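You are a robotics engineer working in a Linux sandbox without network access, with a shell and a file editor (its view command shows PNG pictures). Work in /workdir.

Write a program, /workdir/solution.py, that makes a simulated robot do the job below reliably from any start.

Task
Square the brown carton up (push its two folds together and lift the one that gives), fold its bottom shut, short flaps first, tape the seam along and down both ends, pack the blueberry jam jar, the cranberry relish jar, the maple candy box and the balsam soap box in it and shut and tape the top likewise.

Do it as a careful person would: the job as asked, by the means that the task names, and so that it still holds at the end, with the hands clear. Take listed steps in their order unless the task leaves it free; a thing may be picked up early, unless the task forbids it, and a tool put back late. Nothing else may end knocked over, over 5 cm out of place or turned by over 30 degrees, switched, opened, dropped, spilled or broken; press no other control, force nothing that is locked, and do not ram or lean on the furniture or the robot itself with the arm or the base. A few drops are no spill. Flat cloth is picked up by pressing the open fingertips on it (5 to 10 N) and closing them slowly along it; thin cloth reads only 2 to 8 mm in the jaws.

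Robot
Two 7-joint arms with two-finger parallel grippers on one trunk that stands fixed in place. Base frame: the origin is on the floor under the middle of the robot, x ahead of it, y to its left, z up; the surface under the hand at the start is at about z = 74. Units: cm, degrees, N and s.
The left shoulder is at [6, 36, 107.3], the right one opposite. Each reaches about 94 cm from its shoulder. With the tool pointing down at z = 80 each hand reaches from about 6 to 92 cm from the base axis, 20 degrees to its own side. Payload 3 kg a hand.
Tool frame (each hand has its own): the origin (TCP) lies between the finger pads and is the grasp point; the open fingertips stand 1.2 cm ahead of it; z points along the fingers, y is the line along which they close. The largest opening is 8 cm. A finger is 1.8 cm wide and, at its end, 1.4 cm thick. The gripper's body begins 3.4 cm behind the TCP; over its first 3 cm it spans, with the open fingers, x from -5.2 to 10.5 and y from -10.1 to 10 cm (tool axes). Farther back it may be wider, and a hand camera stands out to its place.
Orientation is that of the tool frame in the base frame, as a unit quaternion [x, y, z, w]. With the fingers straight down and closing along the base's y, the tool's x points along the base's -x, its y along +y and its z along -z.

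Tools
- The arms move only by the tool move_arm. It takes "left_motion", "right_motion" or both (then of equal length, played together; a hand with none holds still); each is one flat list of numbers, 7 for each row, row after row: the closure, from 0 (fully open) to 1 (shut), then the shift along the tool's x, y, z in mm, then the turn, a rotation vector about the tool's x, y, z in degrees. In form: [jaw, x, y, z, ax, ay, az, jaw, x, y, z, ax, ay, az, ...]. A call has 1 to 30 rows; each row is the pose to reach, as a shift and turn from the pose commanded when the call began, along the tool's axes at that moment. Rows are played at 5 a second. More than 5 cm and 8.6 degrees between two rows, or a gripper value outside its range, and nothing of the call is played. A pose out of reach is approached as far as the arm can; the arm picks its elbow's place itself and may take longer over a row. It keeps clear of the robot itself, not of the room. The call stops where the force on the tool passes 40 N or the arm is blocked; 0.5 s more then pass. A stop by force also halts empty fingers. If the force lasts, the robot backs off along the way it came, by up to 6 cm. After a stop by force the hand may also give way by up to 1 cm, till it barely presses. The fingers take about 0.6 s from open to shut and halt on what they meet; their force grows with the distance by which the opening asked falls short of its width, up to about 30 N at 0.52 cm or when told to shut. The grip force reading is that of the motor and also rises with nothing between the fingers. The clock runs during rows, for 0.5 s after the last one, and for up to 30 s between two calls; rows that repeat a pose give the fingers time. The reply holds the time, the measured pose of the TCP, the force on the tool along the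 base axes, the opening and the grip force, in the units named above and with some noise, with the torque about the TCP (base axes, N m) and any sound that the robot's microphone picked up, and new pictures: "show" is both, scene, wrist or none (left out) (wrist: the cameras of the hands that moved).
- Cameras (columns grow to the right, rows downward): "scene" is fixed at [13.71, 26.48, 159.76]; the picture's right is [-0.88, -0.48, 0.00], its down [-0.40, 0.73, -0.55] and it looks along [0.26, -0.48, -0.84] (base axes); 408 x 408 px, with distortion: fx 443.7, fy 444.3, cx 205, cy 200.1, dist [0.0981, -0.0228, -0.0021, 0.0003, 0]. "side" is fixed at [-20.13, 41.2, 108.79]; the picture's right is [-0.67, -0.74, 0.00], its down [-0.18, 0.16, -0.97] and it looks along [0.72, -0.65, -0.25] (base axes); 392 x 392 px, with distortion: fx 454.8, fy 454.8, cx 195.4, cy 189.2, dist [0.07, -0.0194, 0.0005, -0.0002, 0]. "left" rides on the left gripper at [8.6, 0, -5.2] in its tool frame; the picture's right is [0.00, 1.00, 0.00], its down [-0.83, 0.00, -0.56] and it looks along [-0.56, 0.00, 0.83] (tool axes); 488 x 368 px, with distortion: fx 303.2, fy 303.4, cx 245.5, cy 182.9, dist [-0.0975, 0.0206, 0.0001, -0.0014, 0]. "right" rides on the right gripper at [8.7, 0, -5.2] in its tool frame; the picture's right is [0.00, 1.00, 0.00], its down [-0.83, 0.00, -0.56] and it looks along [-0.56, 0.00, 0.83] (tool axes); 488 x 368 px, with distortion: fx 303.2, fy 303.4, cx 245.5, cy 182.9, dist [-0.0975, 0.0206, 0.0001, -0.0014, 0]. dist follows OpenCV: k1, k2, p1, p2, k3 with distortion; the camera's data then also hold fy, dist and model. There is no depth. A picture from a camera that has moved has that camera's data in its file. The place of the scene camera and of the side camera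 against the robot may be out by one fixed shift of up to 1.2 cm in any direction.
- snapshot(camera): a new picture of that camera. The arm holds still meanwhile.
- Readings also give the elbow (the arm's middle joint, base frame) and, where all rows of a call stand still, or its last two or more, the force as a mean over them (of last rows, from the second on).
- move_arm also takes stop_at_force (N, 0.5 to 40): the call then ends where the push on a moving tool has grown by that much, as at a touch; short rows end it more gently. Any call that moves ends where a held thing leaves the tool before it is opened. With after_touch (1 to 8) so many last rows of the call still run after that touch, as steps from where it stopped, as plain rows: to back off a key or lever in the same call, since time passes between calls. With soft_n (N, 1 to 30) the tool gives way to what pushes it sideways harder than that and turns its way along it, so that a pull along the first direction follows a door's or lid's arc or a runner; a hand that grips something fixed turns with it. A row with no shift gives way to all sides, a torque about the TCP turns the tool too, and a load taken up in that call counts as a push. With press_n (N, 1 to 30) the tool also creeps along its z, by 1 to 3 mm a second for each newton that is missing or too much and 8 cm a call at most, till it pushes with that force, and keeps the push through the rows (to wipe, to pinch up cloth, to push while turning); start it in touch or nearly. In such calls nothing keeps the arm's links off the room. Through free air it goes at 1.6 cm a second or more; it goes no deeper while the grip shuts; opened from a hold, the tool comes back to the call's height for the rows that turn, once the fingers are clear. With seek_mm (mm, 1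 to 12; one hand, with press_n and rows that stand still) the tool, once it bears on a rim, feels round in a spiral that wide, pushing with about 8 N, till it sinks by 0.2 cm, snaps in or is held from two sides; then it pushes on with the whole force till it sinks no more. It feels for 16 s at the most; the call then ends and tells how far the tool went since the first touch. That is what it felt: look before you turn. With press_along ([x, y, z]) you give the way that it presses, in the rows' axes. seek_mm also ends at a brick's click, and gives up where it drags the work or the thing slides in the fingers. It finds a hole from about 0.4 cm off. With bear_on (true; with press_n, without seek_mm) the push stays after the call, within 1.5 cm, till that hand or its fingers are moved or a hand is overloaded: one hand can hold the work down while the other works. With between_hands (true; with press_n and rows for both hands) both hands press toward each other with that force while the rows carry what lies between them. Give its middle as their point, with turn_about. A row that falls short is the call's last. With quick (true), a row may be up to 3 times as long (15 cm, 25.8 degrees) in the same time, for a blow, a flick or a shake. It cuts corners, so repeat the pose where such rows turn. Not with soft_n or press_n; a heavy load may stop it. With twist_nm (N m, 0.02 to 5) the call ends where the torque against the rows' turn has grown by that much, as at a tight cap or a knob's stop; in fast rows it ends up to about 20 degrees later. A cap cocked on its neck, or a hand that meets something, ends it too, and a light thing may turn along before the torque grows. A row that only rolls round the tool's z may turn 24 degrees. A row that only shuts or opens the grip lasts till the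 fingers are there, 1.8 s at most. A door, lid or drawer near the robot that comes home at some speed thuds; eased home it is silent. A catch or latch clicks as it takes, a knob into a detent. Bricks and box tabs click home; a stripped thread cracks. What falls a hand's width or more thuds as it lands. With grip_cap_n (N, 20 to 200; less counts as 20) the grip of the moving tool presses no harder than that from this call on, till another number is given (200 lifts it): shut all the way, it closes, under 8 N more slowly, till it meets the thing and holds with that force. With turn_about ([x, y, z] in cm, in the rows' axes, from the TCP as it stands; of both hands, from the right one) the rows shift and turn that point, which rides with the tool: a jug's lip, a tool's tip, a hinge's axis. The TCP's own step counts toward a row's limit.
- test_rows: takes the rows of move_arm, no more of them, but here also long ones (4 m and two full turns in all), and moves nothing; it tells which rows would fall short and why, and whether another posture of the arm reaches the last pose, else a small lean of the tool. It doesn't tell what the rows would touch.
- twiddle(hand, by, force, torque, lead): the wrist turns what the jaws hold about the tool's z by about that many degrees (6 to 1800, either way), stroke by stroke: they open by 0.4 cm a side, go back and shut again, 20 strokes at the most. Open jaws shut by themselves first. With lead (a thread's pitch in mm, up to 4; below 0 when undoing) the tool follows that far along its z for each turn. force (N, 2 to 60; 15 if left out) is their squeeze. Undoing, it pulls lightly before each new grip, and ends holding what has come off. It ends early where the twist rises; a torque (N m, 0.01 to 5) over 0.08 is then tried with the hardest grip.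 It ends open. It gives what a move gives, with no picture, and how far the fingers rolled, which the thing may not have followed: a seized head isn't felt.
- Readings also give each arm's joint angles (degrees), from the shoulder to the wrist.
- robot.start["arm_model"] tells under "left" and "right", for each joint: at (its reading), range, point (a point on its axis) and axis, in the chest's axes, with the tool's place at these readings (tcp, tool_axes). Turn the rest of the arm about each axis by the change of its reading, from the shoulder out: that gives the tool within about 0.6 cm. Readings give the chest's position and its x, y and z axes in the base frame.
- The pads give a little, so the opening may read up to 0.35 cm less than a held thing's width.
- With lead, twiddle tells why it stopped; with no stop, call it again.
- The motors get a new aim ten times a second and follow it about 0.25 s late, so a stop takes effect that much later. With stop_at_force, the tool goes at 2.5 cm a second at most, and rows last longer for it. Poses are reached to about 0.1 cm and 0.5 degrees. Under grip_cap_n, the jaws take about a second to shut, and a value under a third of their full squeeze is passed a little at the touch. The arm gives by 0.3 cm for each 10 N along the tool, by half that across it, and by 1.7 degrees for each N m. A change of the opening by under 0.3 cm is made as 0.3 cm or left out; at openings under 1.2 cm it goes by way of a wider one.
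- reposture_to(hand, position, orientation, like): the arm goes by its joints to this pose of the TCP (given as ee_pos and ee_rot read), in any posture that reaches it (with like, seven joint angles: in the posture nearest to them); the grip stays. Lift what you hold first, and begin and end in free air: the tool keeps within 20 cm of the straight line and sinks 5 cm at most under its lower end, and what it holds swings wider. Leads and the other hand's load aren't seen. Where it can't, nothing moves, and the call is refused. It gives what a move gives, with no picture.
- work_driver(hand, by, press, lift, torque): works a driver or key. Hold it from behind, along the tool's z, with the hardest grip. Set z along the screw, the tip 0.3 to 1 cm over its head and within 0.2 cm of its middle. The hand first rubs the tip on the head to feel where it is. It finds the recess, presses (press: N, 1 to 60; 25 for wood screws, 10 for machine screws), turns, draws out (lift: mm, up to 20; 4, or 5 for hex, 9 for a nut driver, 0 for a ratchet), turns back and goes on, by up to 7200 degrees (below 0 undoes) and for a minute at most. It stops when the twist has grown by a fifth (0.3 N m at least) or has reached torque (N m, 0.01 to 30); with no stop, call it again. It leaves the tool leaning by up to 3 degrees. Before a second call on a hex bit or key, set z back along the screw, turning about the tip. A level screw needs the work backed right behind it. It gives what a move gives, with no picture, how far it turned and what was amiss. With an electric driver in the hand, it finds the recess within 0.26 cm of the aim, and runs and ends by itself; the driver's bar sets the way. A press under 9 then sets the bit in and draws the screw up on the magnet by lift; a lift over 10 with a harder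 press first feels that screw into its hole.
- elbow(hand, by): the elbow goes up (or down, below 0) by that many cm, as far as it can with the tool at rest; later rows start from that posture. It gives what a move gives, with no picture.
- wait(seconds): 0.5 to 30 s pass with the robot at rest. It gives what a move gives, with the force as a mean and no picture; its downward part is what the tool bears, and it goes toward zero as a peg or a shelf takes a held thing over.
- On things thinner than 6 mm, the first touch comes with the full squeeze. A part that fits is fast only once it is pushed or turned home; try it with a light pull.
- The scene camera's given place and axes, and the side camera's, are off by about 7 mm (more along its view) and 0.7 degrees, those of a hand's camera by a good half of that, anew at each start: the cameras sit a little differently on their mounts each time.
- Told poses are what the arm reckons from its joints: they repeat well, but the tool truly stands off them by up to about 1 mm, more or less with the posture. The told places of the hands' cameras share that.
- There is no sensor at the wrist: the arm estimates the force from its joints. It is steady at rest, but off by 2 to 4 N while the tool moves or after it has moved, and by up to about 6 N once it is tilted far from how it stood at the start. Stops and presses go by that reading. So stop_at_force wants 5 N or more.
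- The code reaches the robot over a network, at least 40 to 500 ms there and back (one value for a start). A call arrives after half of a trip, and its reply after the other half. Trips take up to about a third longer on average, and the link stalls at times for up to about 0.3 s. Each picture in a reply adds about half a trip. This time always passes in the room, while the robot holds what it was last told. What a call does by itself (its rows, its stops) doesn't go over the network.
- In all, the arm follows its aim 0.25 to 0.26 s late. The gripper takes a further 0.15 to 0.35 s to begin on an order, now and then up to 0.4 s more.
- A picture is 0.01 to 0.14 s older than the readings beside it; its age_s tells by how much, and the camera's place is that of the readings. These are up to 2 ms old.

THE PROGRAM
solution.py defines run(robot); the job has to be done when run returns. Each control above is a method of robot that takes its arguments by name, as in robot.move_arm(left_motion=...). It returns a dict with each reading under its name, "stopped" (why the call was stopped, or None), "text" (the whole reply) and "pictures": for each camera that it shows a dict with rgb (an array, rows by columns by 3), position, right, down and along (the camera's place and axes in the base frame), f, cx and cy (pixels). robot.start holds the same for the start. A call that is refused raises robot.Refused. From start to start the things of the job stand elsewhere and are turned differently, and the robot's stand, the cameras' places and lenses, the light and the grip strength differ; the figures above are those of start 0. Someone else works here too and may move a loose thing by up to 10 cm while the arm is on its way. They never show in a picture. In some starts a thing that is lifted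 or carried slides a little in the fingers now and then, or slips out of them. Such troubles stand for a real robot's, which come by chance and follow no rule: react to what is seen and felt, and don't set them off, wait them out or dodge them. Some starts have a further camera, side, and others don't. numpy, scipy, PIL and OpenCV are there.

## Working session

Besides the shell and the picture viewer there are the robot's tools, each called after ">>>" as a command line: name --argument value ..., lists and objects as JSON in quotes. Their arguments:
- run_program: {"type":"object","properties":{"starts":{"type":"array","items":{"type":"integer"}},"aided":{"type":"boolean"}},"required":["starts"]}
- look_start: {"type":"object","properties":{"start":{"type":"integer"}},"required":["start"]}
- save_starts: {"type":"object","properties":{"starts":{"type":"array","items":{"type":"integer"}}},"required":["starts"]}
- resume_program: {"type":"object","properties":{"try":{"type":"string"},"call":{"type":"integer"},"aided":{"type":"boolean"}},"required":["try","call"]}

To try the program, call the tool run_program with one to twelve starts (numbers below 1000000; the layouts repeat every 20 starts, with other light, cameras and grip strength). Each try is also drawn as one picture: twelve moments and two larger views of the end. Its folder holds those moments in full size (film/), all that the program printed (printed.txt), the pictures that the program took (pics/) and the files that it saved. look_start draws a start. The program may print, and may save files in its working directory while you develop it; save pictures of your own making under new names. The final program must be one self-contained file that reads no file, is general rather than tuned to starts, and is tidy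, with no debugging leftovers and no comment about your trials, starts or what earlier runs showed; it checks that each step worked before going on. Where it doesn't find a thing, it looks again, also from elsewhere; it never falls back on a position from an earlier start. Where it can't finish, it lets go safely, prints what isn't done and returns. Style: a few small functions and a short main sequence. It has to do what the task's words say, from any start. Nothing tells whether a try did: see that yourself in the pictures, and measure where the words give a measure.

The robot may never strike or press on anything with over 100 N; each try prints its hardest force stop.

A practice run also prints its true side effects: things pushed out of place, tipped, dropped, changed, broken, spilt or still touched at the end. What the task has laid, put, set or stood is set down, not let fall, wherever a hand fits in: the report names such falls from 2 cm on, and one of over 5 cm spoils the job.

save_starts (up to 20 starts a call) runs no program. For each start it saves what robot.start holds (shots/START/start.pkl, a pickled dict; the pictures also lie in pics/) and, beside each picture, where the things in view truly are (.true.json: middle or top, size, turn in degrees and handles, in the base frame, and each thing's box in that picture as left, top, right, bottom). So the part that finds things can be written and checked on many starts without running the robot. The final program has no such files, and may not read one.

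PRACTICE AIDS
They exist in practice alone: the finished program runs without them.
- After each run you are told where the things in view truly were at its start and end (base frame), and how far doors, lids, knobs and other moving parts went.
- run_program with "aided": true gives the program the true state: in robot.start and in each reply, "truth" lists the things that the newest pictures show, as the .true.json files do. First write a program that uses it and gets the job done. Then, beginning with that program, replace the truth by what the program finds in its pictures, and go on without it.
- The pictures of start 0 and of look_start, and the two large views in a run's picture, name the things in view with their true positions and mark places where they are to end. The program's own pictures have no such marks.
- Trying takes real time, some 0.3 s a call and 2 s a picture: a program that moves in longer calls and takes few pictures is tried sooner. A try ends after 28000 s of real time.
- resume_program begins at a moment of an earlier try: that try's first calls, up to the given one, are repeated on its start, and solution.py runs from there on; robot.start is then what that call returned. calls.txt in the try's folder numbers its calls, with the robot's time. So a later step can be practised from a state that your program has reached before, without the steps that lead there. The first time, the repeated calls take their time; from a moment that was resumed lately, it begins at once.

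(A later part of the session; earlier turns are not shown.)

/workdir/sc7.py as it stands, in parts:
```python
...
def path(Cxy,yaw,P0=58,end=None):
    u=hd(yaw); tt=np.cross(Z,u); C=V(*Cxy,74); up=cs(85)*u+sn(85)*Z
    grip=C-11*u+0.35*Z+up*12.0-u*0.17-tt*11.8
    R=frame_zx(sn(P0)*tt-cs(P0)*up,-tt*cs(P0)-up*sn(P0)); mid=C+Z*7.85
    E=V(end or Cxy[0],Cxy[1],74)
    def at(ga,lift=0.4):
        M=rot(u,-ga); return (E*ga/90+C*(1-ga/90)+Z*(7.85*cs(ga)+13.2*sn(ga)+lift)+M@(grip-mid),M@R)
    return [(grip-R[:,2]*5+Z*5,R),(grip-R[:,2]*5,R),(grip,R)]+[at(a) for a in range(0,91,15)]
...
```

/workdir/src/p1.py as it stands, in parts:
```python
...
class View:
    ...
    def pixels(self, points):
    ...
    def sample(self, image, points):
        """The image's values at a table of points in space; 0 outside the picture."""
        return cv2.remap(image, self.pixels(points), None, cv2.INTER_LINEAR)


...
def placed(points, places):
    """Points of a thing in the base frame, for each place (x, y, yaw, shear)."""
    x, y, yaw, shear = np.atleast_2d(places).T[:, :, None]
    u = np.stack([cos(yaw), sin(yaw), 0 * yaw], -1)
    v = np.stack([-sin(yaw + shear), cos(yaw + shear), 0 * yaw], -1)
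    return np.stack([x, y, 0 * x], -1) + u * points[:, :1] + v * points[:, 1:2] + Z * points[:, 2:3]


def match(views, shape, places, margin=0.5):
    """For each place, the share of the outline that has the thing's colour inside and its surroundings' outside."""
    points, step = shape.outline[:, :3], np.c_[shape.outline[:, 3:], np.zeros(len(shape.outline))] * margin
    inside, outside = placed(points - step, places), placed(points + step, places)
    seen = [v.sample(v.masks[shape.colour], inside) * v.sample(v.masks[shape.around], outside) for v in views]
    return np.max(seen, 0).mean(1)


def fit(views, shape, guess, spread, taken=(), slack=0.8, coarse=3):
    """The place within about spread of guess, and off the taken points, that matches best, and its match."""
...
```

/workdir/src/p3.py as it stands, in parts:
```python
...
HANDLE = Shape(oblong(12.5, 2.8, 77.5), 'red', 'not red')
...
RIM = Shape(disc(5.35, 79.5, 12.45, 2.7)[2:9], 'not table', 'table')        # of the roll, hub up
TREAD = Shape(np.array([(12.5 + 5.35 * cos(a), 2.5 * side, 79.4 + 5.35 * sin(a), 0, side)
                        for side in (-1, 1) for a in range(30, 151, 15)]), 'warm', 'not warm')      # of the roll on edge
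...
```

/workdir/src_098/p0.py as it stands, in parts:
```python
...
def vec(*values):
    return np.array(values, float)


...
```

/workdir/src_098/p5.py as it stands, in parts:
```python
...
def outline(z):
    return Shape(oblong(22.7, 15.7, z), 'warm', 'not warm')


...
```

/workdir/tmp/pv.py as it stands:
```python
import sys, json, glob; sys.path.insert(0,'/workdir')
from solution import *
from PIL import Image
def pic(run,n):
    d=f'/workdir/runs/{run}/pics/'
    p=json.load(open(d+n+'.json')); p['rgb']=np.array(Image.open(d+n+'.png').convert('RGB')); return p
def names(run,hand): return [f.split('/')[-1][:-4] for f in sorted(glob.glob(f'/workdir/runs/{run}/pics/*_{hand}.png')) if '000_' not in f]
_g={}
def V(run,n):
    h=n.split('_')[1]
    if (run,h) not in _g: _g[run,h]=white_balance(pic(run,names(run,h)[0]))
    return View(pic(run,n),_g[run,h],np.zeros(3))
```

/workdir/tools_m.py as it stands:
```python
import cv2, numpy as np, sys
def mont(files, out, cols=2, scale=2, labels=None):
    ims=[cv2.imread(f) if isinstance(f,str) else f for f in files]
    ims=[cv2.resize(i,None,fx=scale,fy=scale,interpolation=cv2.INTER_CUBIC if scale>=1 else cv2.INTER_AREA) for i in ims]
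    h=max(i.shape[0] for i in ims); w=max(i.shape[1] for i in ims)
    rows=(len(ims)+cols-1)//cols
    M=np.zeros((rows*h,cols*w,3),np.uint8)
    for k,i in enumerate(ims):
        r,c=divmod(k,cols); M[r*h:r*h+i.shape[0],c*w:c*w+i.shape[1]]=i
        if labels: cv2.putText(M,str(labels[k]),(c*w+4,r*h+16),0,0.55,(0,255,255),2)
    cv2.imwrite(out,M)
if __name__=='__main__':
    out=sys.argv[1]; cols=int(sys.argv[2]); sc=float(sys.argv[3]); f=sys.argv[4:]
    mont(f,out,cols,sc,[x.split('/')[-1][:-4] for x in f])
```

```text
truly, at the start (base frame, cm): brown carton middle [43.0, -19.0, 74.2], turned -90.0 degrees; blueberry jam jar middle [52.2, -3.2, 76.8], turned -174.0 degrees; brown carton inside top [38.0, -19.0, 81.8], turned -90.0 degrees; cranberry relish jar middle [48.5, 9.6, 76.8], turned 71.0 degrees; maple candy box middle [40.1, 0.4, 75.5], turned -177.0 degrees; balsam soap box middle [35.4, 9.4, 75.5], turned -167.0 degrees; brown carton back top flap middle [52.4, -34.0, 75.1], turned to 0.0 degrees (shut 90.0, open 0.0); brown carton back wall middle [43.0, -34.0, 75.1], turned to 178.0 degrees (shut 90.0, open 0.0); brown carton right top flap middle [52.0, -37.5, 74.4], turned to -0.0 degrees (shut 90.0, open 0.0); brown carton right wall middle [43.0, -37.5, 74.4], turned to 2.0 degrees (shut 90.0, open 0.0); brown carton back bottom flap middle [33.6, -34.0, 75.1], turned to 0.0 degrees (shut 90.0, open 0.0); brown carton right bottom flap middle [34.0, -37.5, 74.4], turned to -0.0 degrees (shut 90.0, open 0.0); red tape gun middle [44.5, -59.5, 76.9], turned 10.0 degrees; brown carton front top flap middle [52.4, -19.0, 74.2], turned to 0.0 degrees (shut 90.0, open 0.0); brown carton left top flap middle [52.0, -15.5, 74.8], turned to 0.0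 degrees (shut 90.0, open 0.0); brown carton left wall middle [43.0, -15.5, 74.8], turned to 2.0 degrees (shut 90.0, open 0.0)
truly, at the end (base frame, cm): brown carton middle [48.9, -26.9, 79.7], turned -112.0 degrees; blueberry jam jar middle [38.4, -22.3, 77.1], turned -76.0 degrees; brown carton inside top [41.8, -24.1, 74.8], turned -112.0 degrees; cranberry relish jar middle [45.1, -24.9, 77.1], turned -4.0 degrees; maple candy box middle [37.7, -29.4, 76.2], turned 163.0 degrees; balsam soap box middle [43.8, -16.7, 76.2], turned -28.0 degrees; red tape gun middle [45.6, -59.4, 76.9], turned 10.0 degrees; brown carton right top flap middle [39.3, -30.7, 84.8], turned to 91.3 degrees (shut 90.0, open 0.0); brown carton right wall middle [37.7, -34.1, 79.7], turned to 92.3 degrees (shut 90.0, open 0.0); brown carton front top flap middle [45.4, -25.5, 85.3], turned to 90.3 degrees (shut 90.0, open 0.0); brown carton back top flap middle [38.5, -22.0, 85.3], turned to 90.4 degrees (shut 90.0, open 0.0); brown carton right bottom flap middle [39.3, -30.7, 74.5], turned to 89.7 degrees (shut 90.0, open 0.0)
truly, parts that move: brown carton back top flap turns from 90 (shut) to 0 (open) degrees: 0 at the start, -161.3 to 90.4 on the way, 90.4 at the end; brown carton back wall turns from 90 (shut) to 0 (open) degrees: 178 at the start, 45 to 178 on the way, 87.7 at the end; brown carton right top flap turns from 90 (shut) to 0 (open) degrees: -0 at the start, -162.1 to 154.5 on the way, 91.3 at the end; brown carton right wall turns from 90 (shut) to 0 (open) degrees: 2 at the start, 2 to 135 on the way, 92.3 at the end; brown carton back bottom flap turns from 90 (shut) to 0 (open) degrees: 0 at the start, 0 to 90.4 on the way, 90 at the end; brown carton right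 bottom flap turns from 90 (shut) to 0 (open) degrees: -0 at the start, -0.1 to 153.1 on the way, 89.7 at the end; brown carton front top flap turns from 90 (shut) to 0 (open) degrees: 0 at the start, -158.1 to 90.4 on the way, 90.3 at the end; brown carton left top flap turns from 90 (shut) to 0 (open) degrees: 0 at the start, -160.2 to 156.1 on the way, 93.5 at the end
The carton is packed and taped at its bottom and top.

start 421: the program ran to its end; ended at 984 s after 408 calls; force stops 0; side effects: none; picture: runs/099_start421/film.png
truly, at the start (base frame, cm): blueberry jam jar middle [59.3, 10.3, 76.8], turned 61.0 degrees; brown carton inside top [38.0, -20.9, 81.8], turned -62.0 degrees; cranberry relish jar middle [57.9, 22.2, 76.8], turned -40.0 degrees; maple candy box middle [43.4, 9.3, 75.5], turned 104.0 degrees; balsam soap box middle [40.8, 21.1, 75.5], turned 179.0 degrees; brown carton back top flap middle [57.7, -27.4, 75.1], turned to 0.0 degrees (shut 90.0, open 0.0); carton leaflet middle [82.2, -12.2, 87.3], turned -91.0 degrees; brown carton right top flap middle [59.0, -30.7, 74.4], turned to -0.0 degrees (shut 90.0, open 0.0); brown carton back wall middle [49.4, -31.8, 75.1], turned to 178.0 degrees (shut 90.0, open 0.0); brown carton left top flap middle [48.6, -11.3, 74.8], turned to 0.0 degrees (shut 90.0, open 0.0); brown carton back bottom flap middle [41.1, -36.2, 75.1], turned to 0.0 degrees (shut 90.0, open 0.0); brown carton right bottom flap middle [43.1, -39.1, 74.4], turned to -0.0 degrees (shut 90.0, open 0.0); brown carton left wall middle [40.7, -15.5, 74.8], turned to 2.0 degrees (shut 90.0, open 0.0); red tape gun middle [47.3, -52.2, 76.9], turned 12.0 degrees; brown carton front bottom flap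 middle [34.1, -23.0, 74.2], turned to 0.0 degrees (shut 90.0, open 0.0); brown carton left bottom flap middle [32.7, -19.7, 74.8], turned to 0.0 degrees (shut 90.0, open 0.0)
truly, at the end (base frame, cm): brown carton middle [49.5, -27.2, 79.7], turned -112.0 degrees; blueberry jam jar middle [39.1, -22.5, 77.1], turned 164.0 degrees; brown carton inside top [42.3, -24.3, 74.8], turned -112.0 degrees; cranberry relish jar middle [45.6, -25.3, 77.1], turned -126.0 degrees; maple candy box middle [38.4, -29.9, 76.2], turned 163.0 degrees; balsam soap box middle [44.0, -17.4, 76.2], turned 153.0 degrees; red tape gun middle [47.8, -52.2, 76.9], turned 12.0 degrees; brown carton right top flap middle [39.8, -30.9, 84.7], turned to 92.9 degrees (shut 90.0, open 0.0); brown carton right wall middle [38.2, -34.4, 79.7], turned to 92.2 degrees (shut 90.0, open 0.0); brown carton front top flap middle [45.9, -25.7, 85.3], turned to 90.4 degrees (shut 90.0, open 0.0); brown carton back top flap middle [39.0, -22.3, 85.3], turned to 90.4 degrees (shut 90.0, open 0.0); brown carton right bottom flap middle [39.8, -30.9, 74.5], turned to 89.7 degrees (shut 90.0, open 0.0)
truly, parts that move: brown carton back top flap turns from 90 (shut) to 0 (open) degrees: 0 at the start, -159.8 to 90.5 on the way, 90.4 at the end; brown carton right top flap turns from 90 (shut) to 0 (open) degrees: -0 at the start, -163.1 to 156.8 on the way, 92.9 at the end; brown carton back wall turns from 90 (shut) to 0 (open) degrees: 178 at the start, 45 to 178 on the way, 87.8 at the end; brown carton left top flap turns from 90 (shut) to 0 (open) degrees: 0 at the start, -157.7 to 155.6 on the way, 93.9 at the end; brown carton back bottom flap turns from 90 (shut) to 0 (open) degrees: 0 at the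 start, 0 to 90.4 on the way, 90 at the end; brown carton right bottom flap turns from 90 (shut) to 0 (open) degrees: -0 at the start, -0.1 to 155.5 on the way, 89.7 at the end; brown carton left wall turns from 90 (shut) to 0 (open) degrees: 2 at the start, 2 to 135 on the way, 92.2 at the end; brown carton front bottom flap turns from 90 (shut) to 0 (open) degrees: 0 at the start, 0 to 90.5 on the way, 90 at the end
the tape gun slipped; it is taken up again
The carton is packed and taped at its bottom and top.

start 422: the program ran to its end; ended at 887 s after 392 calls; force stops 0; side effects: none; picture: runs/099_start422/film.png
truly, at the start (base frame, cm): brown carton middle [39.1, -18.5, 74.2], turned -86.0 degrees; blueberry jam jar middle [52.7, 1.0, 76.8], turned -85.0 degrees; brown carton inside top [34.1, -18.9, 81.8], turned -86.0 degrees; cranberry relish jar middle [53.7, 10.1, 76.8], turned -114.0 degrees; maple candy box middle [37.0, 1.6, 75.5], turned -63.0 degrees; balsam soap box middle [38.6, 13.9, 75.5], turned 29.0 degrees; brown carton back top flap middle [49.6, -32.7, 75.1], turned to 0.0 degrees (shut 90.0, open 0.0); brown carton back wall middle [40.3, -33.4, 75.1], turned to 178.0 degrees (shut 90.0, open 0.0); brown carton right top flap middle [49.5, -36.2, 74.4], turned to -0.0 degrees (shut 90.0, open 0.0); brown carton front top flap middle [48.5, -17.7, 74.2], turned to 0.0 degrees (shut 90.0, open 0.0); brown carton left top flap middle [47.8, -14.3, 74.8], turned to 0.0 degrees (shut 90.0, open 0.0); brown carton left wall middle [38.8, -15.0, 74.8], turned to 2.0 degrees (shut 90.0, open 0.0); brown carton back bottom flap middle [30.9, -34.1, 75.1], turned to 0.0 degrees (shut 90.0, open 0.0); brown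 carton front bottom flap middle [29.7, -19.2, 74.2], turned to 0.0 degrees (shut 90.0, open 0.0); brown carton left bottom flap middle [29.9, -15.7, 74.8], turned to 0.0 degrees (shut 90.0, open 0.0); red tape gun middle [43.6, -54.6, 76.9], turned 22.0 degrees
truly, at the end (base frame, cm): brown carton middle [49.5, -27.2, 79.7], turned -112.0 degrees; blueberry jam jar middle [39.6, -22.6, 77.1], turned 23.0 degrees; brown carton inside top [42.4, -24.3, 74.8], turned -112.0 degrees; cranberry relish jar middle [45.6, -25.4, 77.1], turned 157.0 degrees; maple candy box middle [38.4, -29.9, 76.2], turned -17.0 degrees; balsam soap box middle [44.4, -17.1, 76.2], turned 150.0 degrees; red tape gun middle [43.8, -54.6, 76.9], turned 22.0 degrees; brown carton right top flap middle [39.9, -31.0, 84.8], turned to 92.2 degrees (shut 90.0, open 0.0); brown carton right wall middle [38.3, -34.5, 79.7], turned to 91.9 degrees (shut 90.0, open 0.0); brown carton front top flap middle [46.0, -25.8, 85.3], turned to 90.3 degrees (shut 90.0, open 0.0); brown carton back top flap middle [39.0, -22.4, 85.3], turned to 90.5 degrees (shut 90.0, open 0.0)
truly, parts that move: brown carton back top flap turns from 90 (shut) to 0 (open) degrees: 0 at the start, -164.7 to 90.5 on the way, 90.5 at the end; brown carton back wall turns from 90 (shut) to 0 (open) degrees: 178 at the start, 45 to 178 on the way, 88.1 at the end; brown carton right top flap turns from 90 (shut) to 0 (open) degrees: -0 at the start, -163 to 150.5 on the way, 92.2 at the end; brown carton front top flap turns from 90 (shut) to 0 (open) degrees: 0 at the start, -154.9 to 90.4 on the way, 90.3 at the end; brown carton left top flap turns from 90 (shut) to 0 (open) degrees: 0 at the start, -161.4 to 159.9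 on the way, 96.8 at the end; brown carton left wall turns from 90 (shut) to 0 (open) degrees: 2 at the start, 2 to 135 on the way, 91.9 at the end; brown carton back bottom flap turns from 90 (shut) to 0 (open) degrees: 0 at the start, 0 to 90.4 on the way, 90 at the end; brown carton front bottom flap turns from 90 (shut) to 0 (open) degrees: 0 at the start, 0 to 90.4 on the way, 90 at the end
The carton is packed and taped at its bottom and top.

start 423: the program ran to its end; ended at 861 s after 368 calls; force stops 0; side effects: balsam soap box was let fall 2 cm into its place; picture: runs/099_start423/film.png
truly, at the start (base frame, cm): brown carton middle [37.0, -19.2, 74.2], turned -93.0 degrees; blueberry jam jar middle [50.2, -1.8, 76.8], turned -100.0 degrees; brown carton inside top [32.0, -19.0, 81.8], turned -93.0 degrees; cranberry relish jar middle [47.2, 15.4, 76.8], turned -37.0 degrees; maple candy box middle [37.0, 0.2, 75.5], turned 63.0 degrees; balsam soap box middle [34.6, 12.6, 75.5], turned -128.0 degrees; carton leaflet middle [74.0, -33.3, 87.3], turned -82.0 degrees; brown carton back top flap middle [45.6, -34.7, 75.1], turned to 0.0 degrees (shut 90.0, open 0.0); red tape gun middle [42.7, -59.9, 76.9], turned 25.0 degrees; brown carton back wall middle [36.2, -34.2, 75.1], turned to 178.0 degrees (shut 90.0, open 0.0); brown carton front top flap middle [46.3, -19.7, 74.2], turned to 0.0 degrees (shut 90.0, open 0.0); brown carton left top flap middle [46.1, -16.2, 74.8], turned to 0.0 degrees (shut 90.0, open 0.0); brown carton right bottom flap middle [27.1, -37.3, 74.4], turned to -0.0 degrees (shut 90.0, open 0.0); brown carton back bottom flap middle [26.8, -33.7, 75.1], turned to 0.0 degrees (shut 90.0, open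 0.0); brown carton left wall middle [37.1, -15.7, 74.8], turned to 2.0 degrees (shut 90.0, open 0.0); brown carton front bottom flap middle [27.6, -18.8, 74.2], turned to 0.0 degrees (shut 90.0, open 0.0)
truly, at the end (base frame, cm): brown carton middle [49.6, -26.0, 79.7], turned -110.0 degrees; blueberry jam jar middle [39.0, -21.8, 77.1], turned -1.0 degrees; brown carton inside top [42.3, -23.5, 74.8], turned -110.0 degrees; cranberry relish jar middle [45.9, -24.4, 77.1], turned -111.0 degrees; maple candy box middle [38.2, -29.3, 76.2], turned 166.0 degrees; balsam soap box middle [44.3, -16.2, 76.2], turned -24.0 degrees; red tape gun middle [43.0, -60.1, 76.9], turned 25.0 degrees; brown carton right top flap middle [40.1, -30.2, 84.7], turned to 92.7 degrees (shut 90.0, open 0.0); brown carton right wall middle [38.7, -33.7, 79.7], turned to 92.3 degrees (shut 90.0, open 0.0); brown carton front top flap middle [46.0, -24.8, 85.3], turned to 90.3 degrees (shut 90.0, open 0.0); brown carton back top flap middle [38.9, -21.6, 85.3], turned to 90.5 degrees (shut 90.0, open 0.0); brown carton right bottom flap middle [40.1, -30.2, 74.5], turned to 89.7 degrees (shut 90.0, open 0.0); carton leaflet middle [74.0, -33.3, 87.3], turned -82.0 degrees
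truly, parts that move: brown carton back top flap turns from 90 (shut) to 0 (open) degrees: 0 at the start, -164.8 to 90.5 on the way, 90.5 at the end; brown carton back wall turns from 90 (shut) to 0 (open) degrees: 178 at the start, 45 to 178 on the way, 87.7 at the end; brown carton front top flap turns from 90 (shut) to 0 (open) degrees: 0 at the start, -151.9 to 90.4 on the way, 90.3 at the end; brown carton left top flap turns from 90 (shut) to 0 (open) degrees: 0 at the start, -158.5 to 160 on the way, 97.6 at the end; brown carton right bottom flap turns from 90 (shut) to 0 (open) degrees: -0 at the start, -0 to 153.5 on the way, 89.7 at the end; brown carton back bottom flap turns from 90 (shut) to 0 (open) degrees: 0 at the start, 0 to 90.4 on the way, 90 at the end; brown carton left wall turns from 90 (shut) to 0 (open) degrees: 2 at the start, 2 to 135 on the way, 92.3 at the end; brown carton front bottom flap turns from 90 (shut) to 0 (open) degrees: 0 at the start, 0 to 90.4 on the way, 90 at the end
The carton is packed and taped at its bottom and top.

start 426: the program ran to its end; ended at 462 s after 214 calls; force stops 0; side effects: none; picture: runs/099_start426/film.png
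truly, at the start (base frame, cm): brown carton middle [61.3, -20.5, 74.2], turned -106.0 degrees; blueberry jam jar middle [73.5, 4.1, 76.8], turned 84.0 degrees; brown carton inside top [56.5, -19.1, 81.8], turned -106.0 degrees; cranberry relish jar middle [73.7, 13.9, 76.8], turned -109.0 degrees; maple candy box middle [60.0, 3.6, 75.5], turned 170.0 degrees; balsam soap box middle [55.7, 18.0, 75.5], turned 60.0 degrees; brown carton back wall middle [57.2, -34.9, 75.1], turned to 178.0 degrees (shut 90.0, open 0.0); brown carton back top flap middle [66.3, -37.5, 75.1], turned to 0.0 degrees (shut 90.0, open 0.0); brown carton right wall middle [56.3, -38.3, 74.4], turned to 2.0 degrees (shut 90.0, open 0.0); brown carton back bottom flap middle [48.2, -32.4, 75.1], turned to 0.0 degrees (shut 90.0, open 0.0); brown carton right top flap middle [64.9, -40.7, 74.4], turned to -0.0 degrees (shut 90.0, open 0.0); brown carton left wall middle [62.3, -17.1, 74.8], turned to 2.0 degrees (shut 90.0, open 0.0); brown carton right bottom flap middle [47.6, -35.8, 74.4], turned to -0.0 degrees (shut 90.0, open 0.0); brown carton front top flap middle [70.3, -23.0, 74.2], turned to 0.0 degrees (shut 90.0, open 0.0); brown carton left top flap middle [70.9, -19.5, 74.8], turned to 0.0 degrees (shut 90.0, open 0.0); brown carton front bottom flap middle [52.3, -17.9, 74.2], turned to 0.0 degrees (shut 90.0, open 0.0)
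truly, at the end (base frame, cm): brown carton middle [42.0, -28.7, 87.1], turned -126.0 degrees; blueberry jam jar middle [73.5, 4.1, 76.8], turned 84.0 degrees; brown carton inside top [48.2, -33.3, 92.1], turned -126.0 degrees; cranberry relish jar middle [73.7, 13.9, 76.8], turned -109.0 degrees; maple candy box middle [68.0, 25.0, 75.5], turned 170.0 degrees; balsam soap box middle [55.7, 18.0, 75.5], turned 60.0 degrees; brown carton right bottom flap middle [43.9, -38.9, 92.2], turned to 92.2 degrees (shut 90.0, open 0.0); brown carton right wall middle [41.7, -42.1, 87.1], turned to 91.7 degrees (shut 90.0, open 0.0); brown carton back bottom flap middle [51.6, -35.2, 92.7], turned to 90.5 degrees (shut 90.0, open 0.0); brown carton front bottom flap middle [45.1, -31.0, 92.7], turned to 90.4 degrees (shut 90.0, open 0.0); brown carton back wall middle [54.7, -37.5, 87.1], turned to 88.3 degrees (shut 90.0, open 0.0); brown carton left bottom flap middle [52.8, -27.2, 92.0], turned to 95.1 degrees (shut 90.0, open 0.0); brown carton right top flap middle [41.8, -42.0, 78.2], turned to 1.3 degrees (shut 90.0, open 0.0); brown carton back top flap middle [54.8, -37.5, 77.8], turned to -1.7 degrees (shut 90.0, open 0.0); red tape gun middle [66.0, -55.8, 76.9], turned 13.0 degrees; brown carton left wall middle [55.0, -24.1, 87.1], turned to 91.7 degrees (shut 90.0, open 0.0)
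truly, parts that move: brown carton back wall turns from 90 (shut) to 0 (open) degrees: 178 at the start, 45 to 178 on the way, 88.3 at the end; brown carton back top flap turns from 90 (shut) to 0 (open) degrees: 0 at the start, -4.4 to 4.6 on the way, -1.7 at the end; brown carton right wall turns from 90 (shut) to 0 (open) degrees: 2 at the start, 2 to 135 on the way, 91.7 at the end; brown carton back bottom flap turns from 90 (shut) to 0 (open) degrees: 0 at the start, 0 to 90.5 on the way, 90.5 at the end; brown carton right top flap turns from 90 (shut) to 0 (open) degrees: -0 at the start, -0.1 to 2.6 on the way, 1.3 at the end; brown carton left wall turns from 90 (shut) to 0 (open) degrees: 2 at the start, 2 to 135 on the way, 91.7 at the end; brown carton right bottom flap turns from 90 (shut) to 0 (open) degrees: -0 at the start, -0.3 to 151.6 on the way, 92.2 at the end; brown carton front top flap turns from 90 (shut) to 0 (open) degrees: 0 at the start, -4 to 8.5 on the way, -0.5 at the end
Stopped: right hand out of reach, approached as far as the arm can: row 8 (row 8: the arm would meet the other arm; short by 1.3 cm and 2.0 degrees). Not done: shut and tape its bottom, turn it over, open its top, pack the goods, shut and tape its top, put the tape gun back.

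start 433: the program ran to its end; ended at 868 s after 381 calls; force stops 0; side effects: maple candy box was let fall 2 cm into its place; picture: runs/099_start433/film.png
truly, at the start (base frame, cm): brown carton middle [41.9, -29.7, 74.2], turned -62.0 degrees; blueberry jam jar middle [59.5, -5.6, 76.8], turned -173.0 degrees; brown carton inside top [37.5, -32.1, 81.8], turned -62.0 degrees; cranberry relish jar middle [56.8, 9.3, 76.8], turned -96.0 degrees; maple candy box middle [38.3, -6.7, 75.5], turned 148.0 degrees; balsam soap box middle [43.2, 3.9, 75.5], turned -96.0 degrees; brown carton back wall middle [49.0, -42.9, 75.1], turned to 178.0 degrees (shut 90.0, open 0.0); brown carton back top flap middle [57.3, -38.4, 75.1], turned to 0.0 degrees (shut 90.0, open 0.0); brown carton back bottom flap middle [40.7, -47.3, 75.1], turned to 0.0 degrees (shut 90.0, open 0.0); brown carton left wall middle [40.2, -26.6, 74.8], turned to 2.0 degrees (shut 90.0, open 0.0); brown carton right bottom flap middle [42.7, -50.3, 74.4], turned to -0.0 degrees (shut 90.0, open 0.0); brown carton front top flap middle [50.1, -25.3, 74.2], turned to 0.0 degrees (shut 90.0, open 0.0); brown carton front bottom flap middle [33.6, -34.2, 74.2], turned to 0.0 degrees (shut 90.0, open 0.0); brown carton left top flap middle [48.1, -22.3, 74.8], turned to 0.0 degrees (shut 90.0, open 0.0); brown carton left bottom flap middle [32.3, -30.9, 74.8], turned to 0.0 degrees (shut 90.0, open 0.0); red tape gun middle [46.7, -63.8, 76.9], turned 19.0 degrees
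truly, at the end (base frame, cm): brown carton middle [50.1, -26.8, 79.7], turned -110.0 degrees; blueberry jam jar middle [40.0, -22.5, 77.1], turned -64.0 degrees; brown carton inside top [42.9, -24.2, 74.8], turned -110.0 degrees; cranberry relish jar middle [46.3, -25.2, 77.1], turned -170.0 degrees; maple candy box middle [39.1, -29.8, 76.2], turned 166.0 degrees; balsam soap box middle [44.9, -17.0, 76.2], turned -27.0 degrees; red tape gun middle [47.8, -63.6, 76.9], turned 20.0 degrees; brown carton right top flap middle [40.6, -30.8, 84.8], turned to 91.9 degrees (shut 90.0, open 0.0); brown carton right wall middle [39.1, -34.4, 79.7], turned to 92.3 degrees (shut 90.0, open 0.0); brown carton front top flap middle [46.5, -25.5, 85.3], turned to 90.4 degrees (shut 90.0, open 0.0); brown carton back top flap middle [39.5, -22.3, 85.3], turned to 90.5 degrees (shut 90.0, open 0.0); brown carton right bottom flap middle [40.6, -30.8, 74.5], turned to 89.7 degrees (shut 90.0, open 0.0)
truly, parts that move: brown carton back wall turns from 90 (shut) to 0 (open) degrees: 178 at the start, 45 to 178 on the way, 87.7 at the end; brown carton back top flap turns from 90 (shut) to 0 (open) degrees: 0 at the start, -164.5 to 90.5 on the way, 90.5 at the end; brown carton back bottom flap turns from 90 (shut) to 0 (open) degrees: 0 at the start, 0 to 90.4 on the way, 90 at the end; brown carton left wall turns from 90 (shut) to 0 (open) degrees: 2 at the start, 2 to 135 on the way, 92.3 at the end; brown carton right bottom flap turns from 90 (shut) to 0 (open) degrees: -0 at the start, -0.1 to 153.8 on the way, 89.7 at the end; brown carton front top flap turns from 90 (shut) to 0 (open) degrees: 0 at the start, -156.8 to 90.4 on the way, 90.4 at the end; brown carton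 front bottom flap turns from 90 (shut) to 0 (open) degrees: 0 at the start, 0 to 90.4 on the way, 90 at the end; brown carton left top flap turns from 90 (shut) to 0 (open) degrees: 0 at the start, -159 to 158 on the way, 95.8 at the end
The carton is packed and taped at its bottom and top.
```

```bash
cd /workdir; rm -rf src_099; cp -r src src_099; ls runs/099_start415/pics | grep png | tail -32 | tr '\n' ' '; sed -n '140,242p' runs/099_start415/calls.txt | awk '{printf "%s:%s:%s ", $1,$2,substr($4,1,4)}'; python3 tools_m.py tmp/a.png 5 0.6 $(ls runs/099_start415/pics/*right.png | tail -20)
```

```text
037_right.png 039_right.png 055_left.png 057_left.png 073_right.png 086_left.png 089_left.png 091_left.png 093_left.png 098_right.png 116_right.png 132_right.png 143_right.png 156_right.png 168_right.png 172_right.png 174_right.png 179_right.png 189_right.png 191_right.png 204_right.png 207_right.png 219_right.png 221_right.png 234_right.png 236_right.png 248_right.png 250_right.png 263_right.png 265_right.png 273_right.png 275_right.png 140:295.9:move 141:296.0:snap 142:301.1:move 143:301.2:snap 144:304.6:move 145:306.8:move 146:308.1:move 147:308.9:move 148:308.9:snap 149:315.0:move 150:316.5:wait 151:318.9:move 152:319.7:move 153:322.3:repo 154:323.6:move 155:326.3:repo 156:328.9:move 157:329.0:snap 158:330.9:move 159:331.0:snap 160:335.4:repo 161:346.3:move 162:348.5:move 163:353.5:move 164:355.6:move 165:358.6:move 166:360.8:move 167:362.9:move 168:368.1:repo 169:370.7:move 170:370.7:snap 171:372.7:move 172:372.8:snap 173:377.4:repo 174:388.4:move 175:390.8:move 176:392.4:move 177:394.5:move 178:397.7:move 179:399.9:move 180:401.4:move 181:405.9:repo 182:408.6:move 183:408.7:snap 184:410.6:move 185:410.7:snap 186:415.4:repo 187:426.4:move 188:428.6:move 189:430.4:move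 190:432.6:move 191:435.5:move 192:437.7:move 193:439.1:move 194:443.8:repo 195:446.4:move 196:446.4:snap 197:448.6:move 198:448.6:snap 199:453.2:repo 200:464.2:move 201:466.3:move 202:467.7:move 203:469.9:move 204:472.9:move 205:475.0:move 206:476.4:move 207:480.8:repo 208:483.4:move 209:483.5:snap 210:485.4:move 211:485.5:snap 212:490.2:repo 213:501.2:move 214:503.4:move 215:504.8:move 216:507.0:move 217:509.9:move 218:512.1:move 219:513.5:move 220:517.9:repo 221:520.5:move 222:520.6:snap 223:522.7:move 224:522.9:snap 225:528.1:repo 226:537.3:move 227:539.4:move 228:541.0:move 229:545.4:repo 230:548.0:move 231:548.1:snap 232:550.1:move 233:550.1:snap 234:554.6:repo 235:563.4:move 236:565.4:move 237:567.0:move 238:571.4:repo 239:574.0:move 240:574.7:move 241:576.0:repo 242:577.2:repo 
```

View /workdir/tmp/a.png

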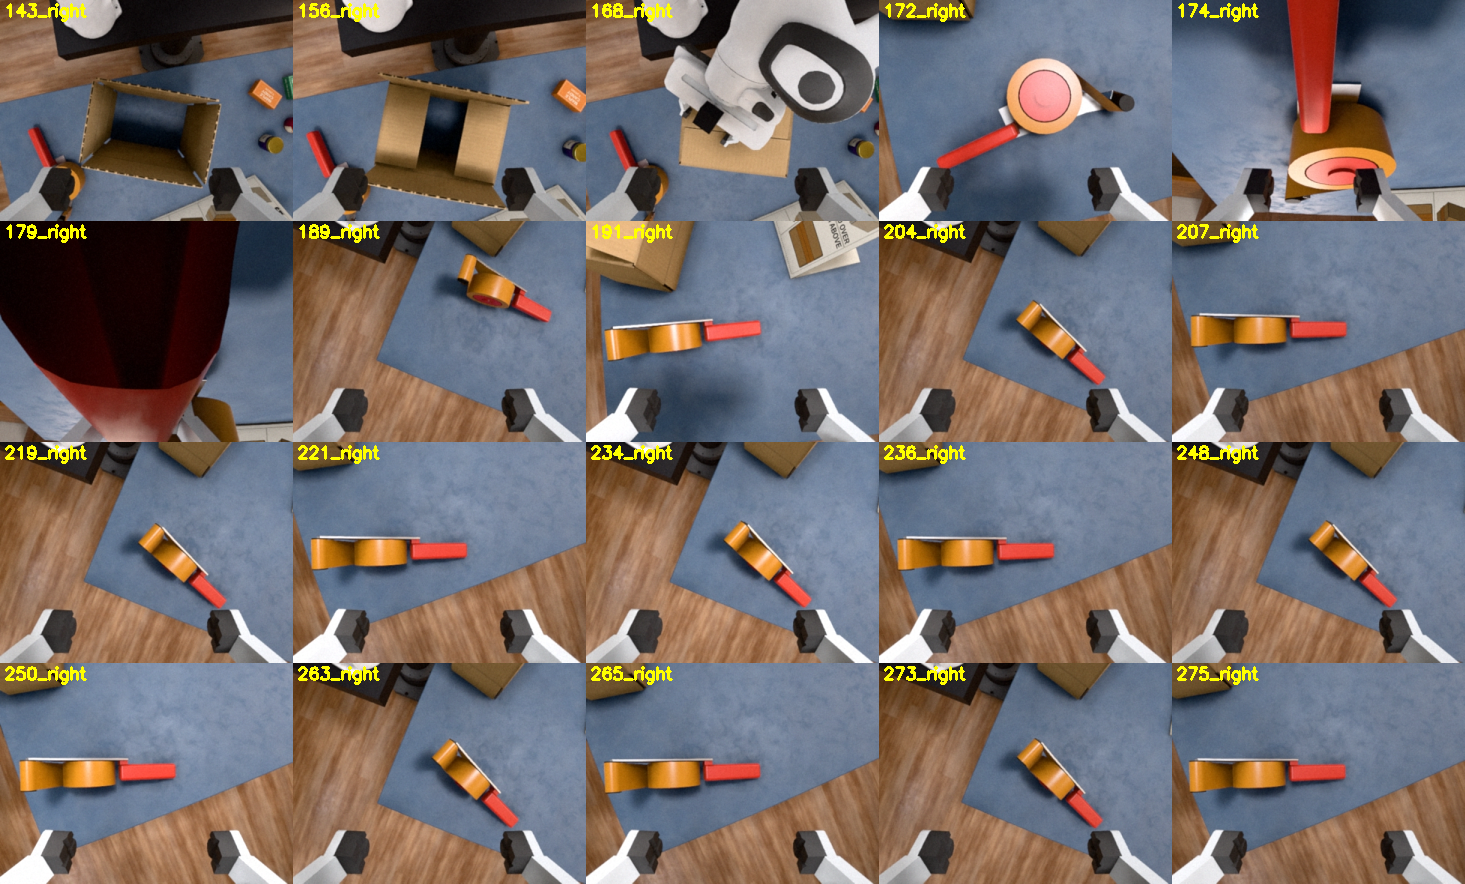

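```bash
cd /workdir; cat >> tmp/pv.py <<'E'
def draw(run,n,items,k=2):
    v=V(run,n); im=cv2.resize(pic(run,n)['rgb'][:,:,::-1].copy(),None,fx=k,fy=k)
    for (shape,place),col in zip(items,((0,255,0),(255,0,255),(255,255,0))):
        for p in v.pixels(placed(shape.outline[:,:3],place))[0]: cv2.circle(im,(int(p[0]*k+k/2),int(p[1]*k+k/2)),2,col,-1)
    return im
E
python3 - <<'E'
import sys; sys.path.insert(0,'/workdir/tmp')
from pv import *
r='099_start415'; out=[]
for a,b in (('189','191'),('204','207'),('273','275')):
    p,s=fit([V(r,a+'_right')],HANDLE,vec(40,-62,0,0),vec(28,28,90,0),slack=1.7,coarse=1.3)
    view=V(r,b+'_right')
    p,s=fit([view],HANDLE,p,vec(6,6,25,0),slack=1.7,coarse=1.3)
    beyond = np.array([(x, y, 78) for x in range(7, 17) for y in range(-2, 3)])
    hub, tape, plate = view.masks['red'], view.masks['warm'] * (view.sat > 0.62), view.light * (1 - view.sat)
    body = np.max([hub, tape, plate], 0)
    p[2] += 180 * view.sample(body, placed(beyond, [p, p + vec(0, 0, 180, 0)])).sum(1).argmax()
    e,se=fit([view],TREAD,p,vec(1.5,1.5,8,0),slack=1.4,coarse=1.3)
    print(p.round(1),s,e.round(1),se,match([view],RIM,p,1.5))
    out.append(draw(r,b+'_right',[(HANDLE,p),(TREAD,e)])[200:560,:700])
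cv2.imwrite('/workdir/tmp/a.png',np.vstack(out))
E
```

```text
[ 59.7 -47.4 184.4   0. ] 0.9947526 [ 60.3 -47.5 183.1   0. ] 1.0 [0.]
[ 57.9 -64.7 163.1   0. ] 0.9897735 [ 58.4 -65.  161.7   0. ] 1.0 [0.]
[ 57.4 -64.7 159.6   0. ] 0.9883039 [ 58.1 -64.9 159.4   0. ] 1.0 [0.]
```

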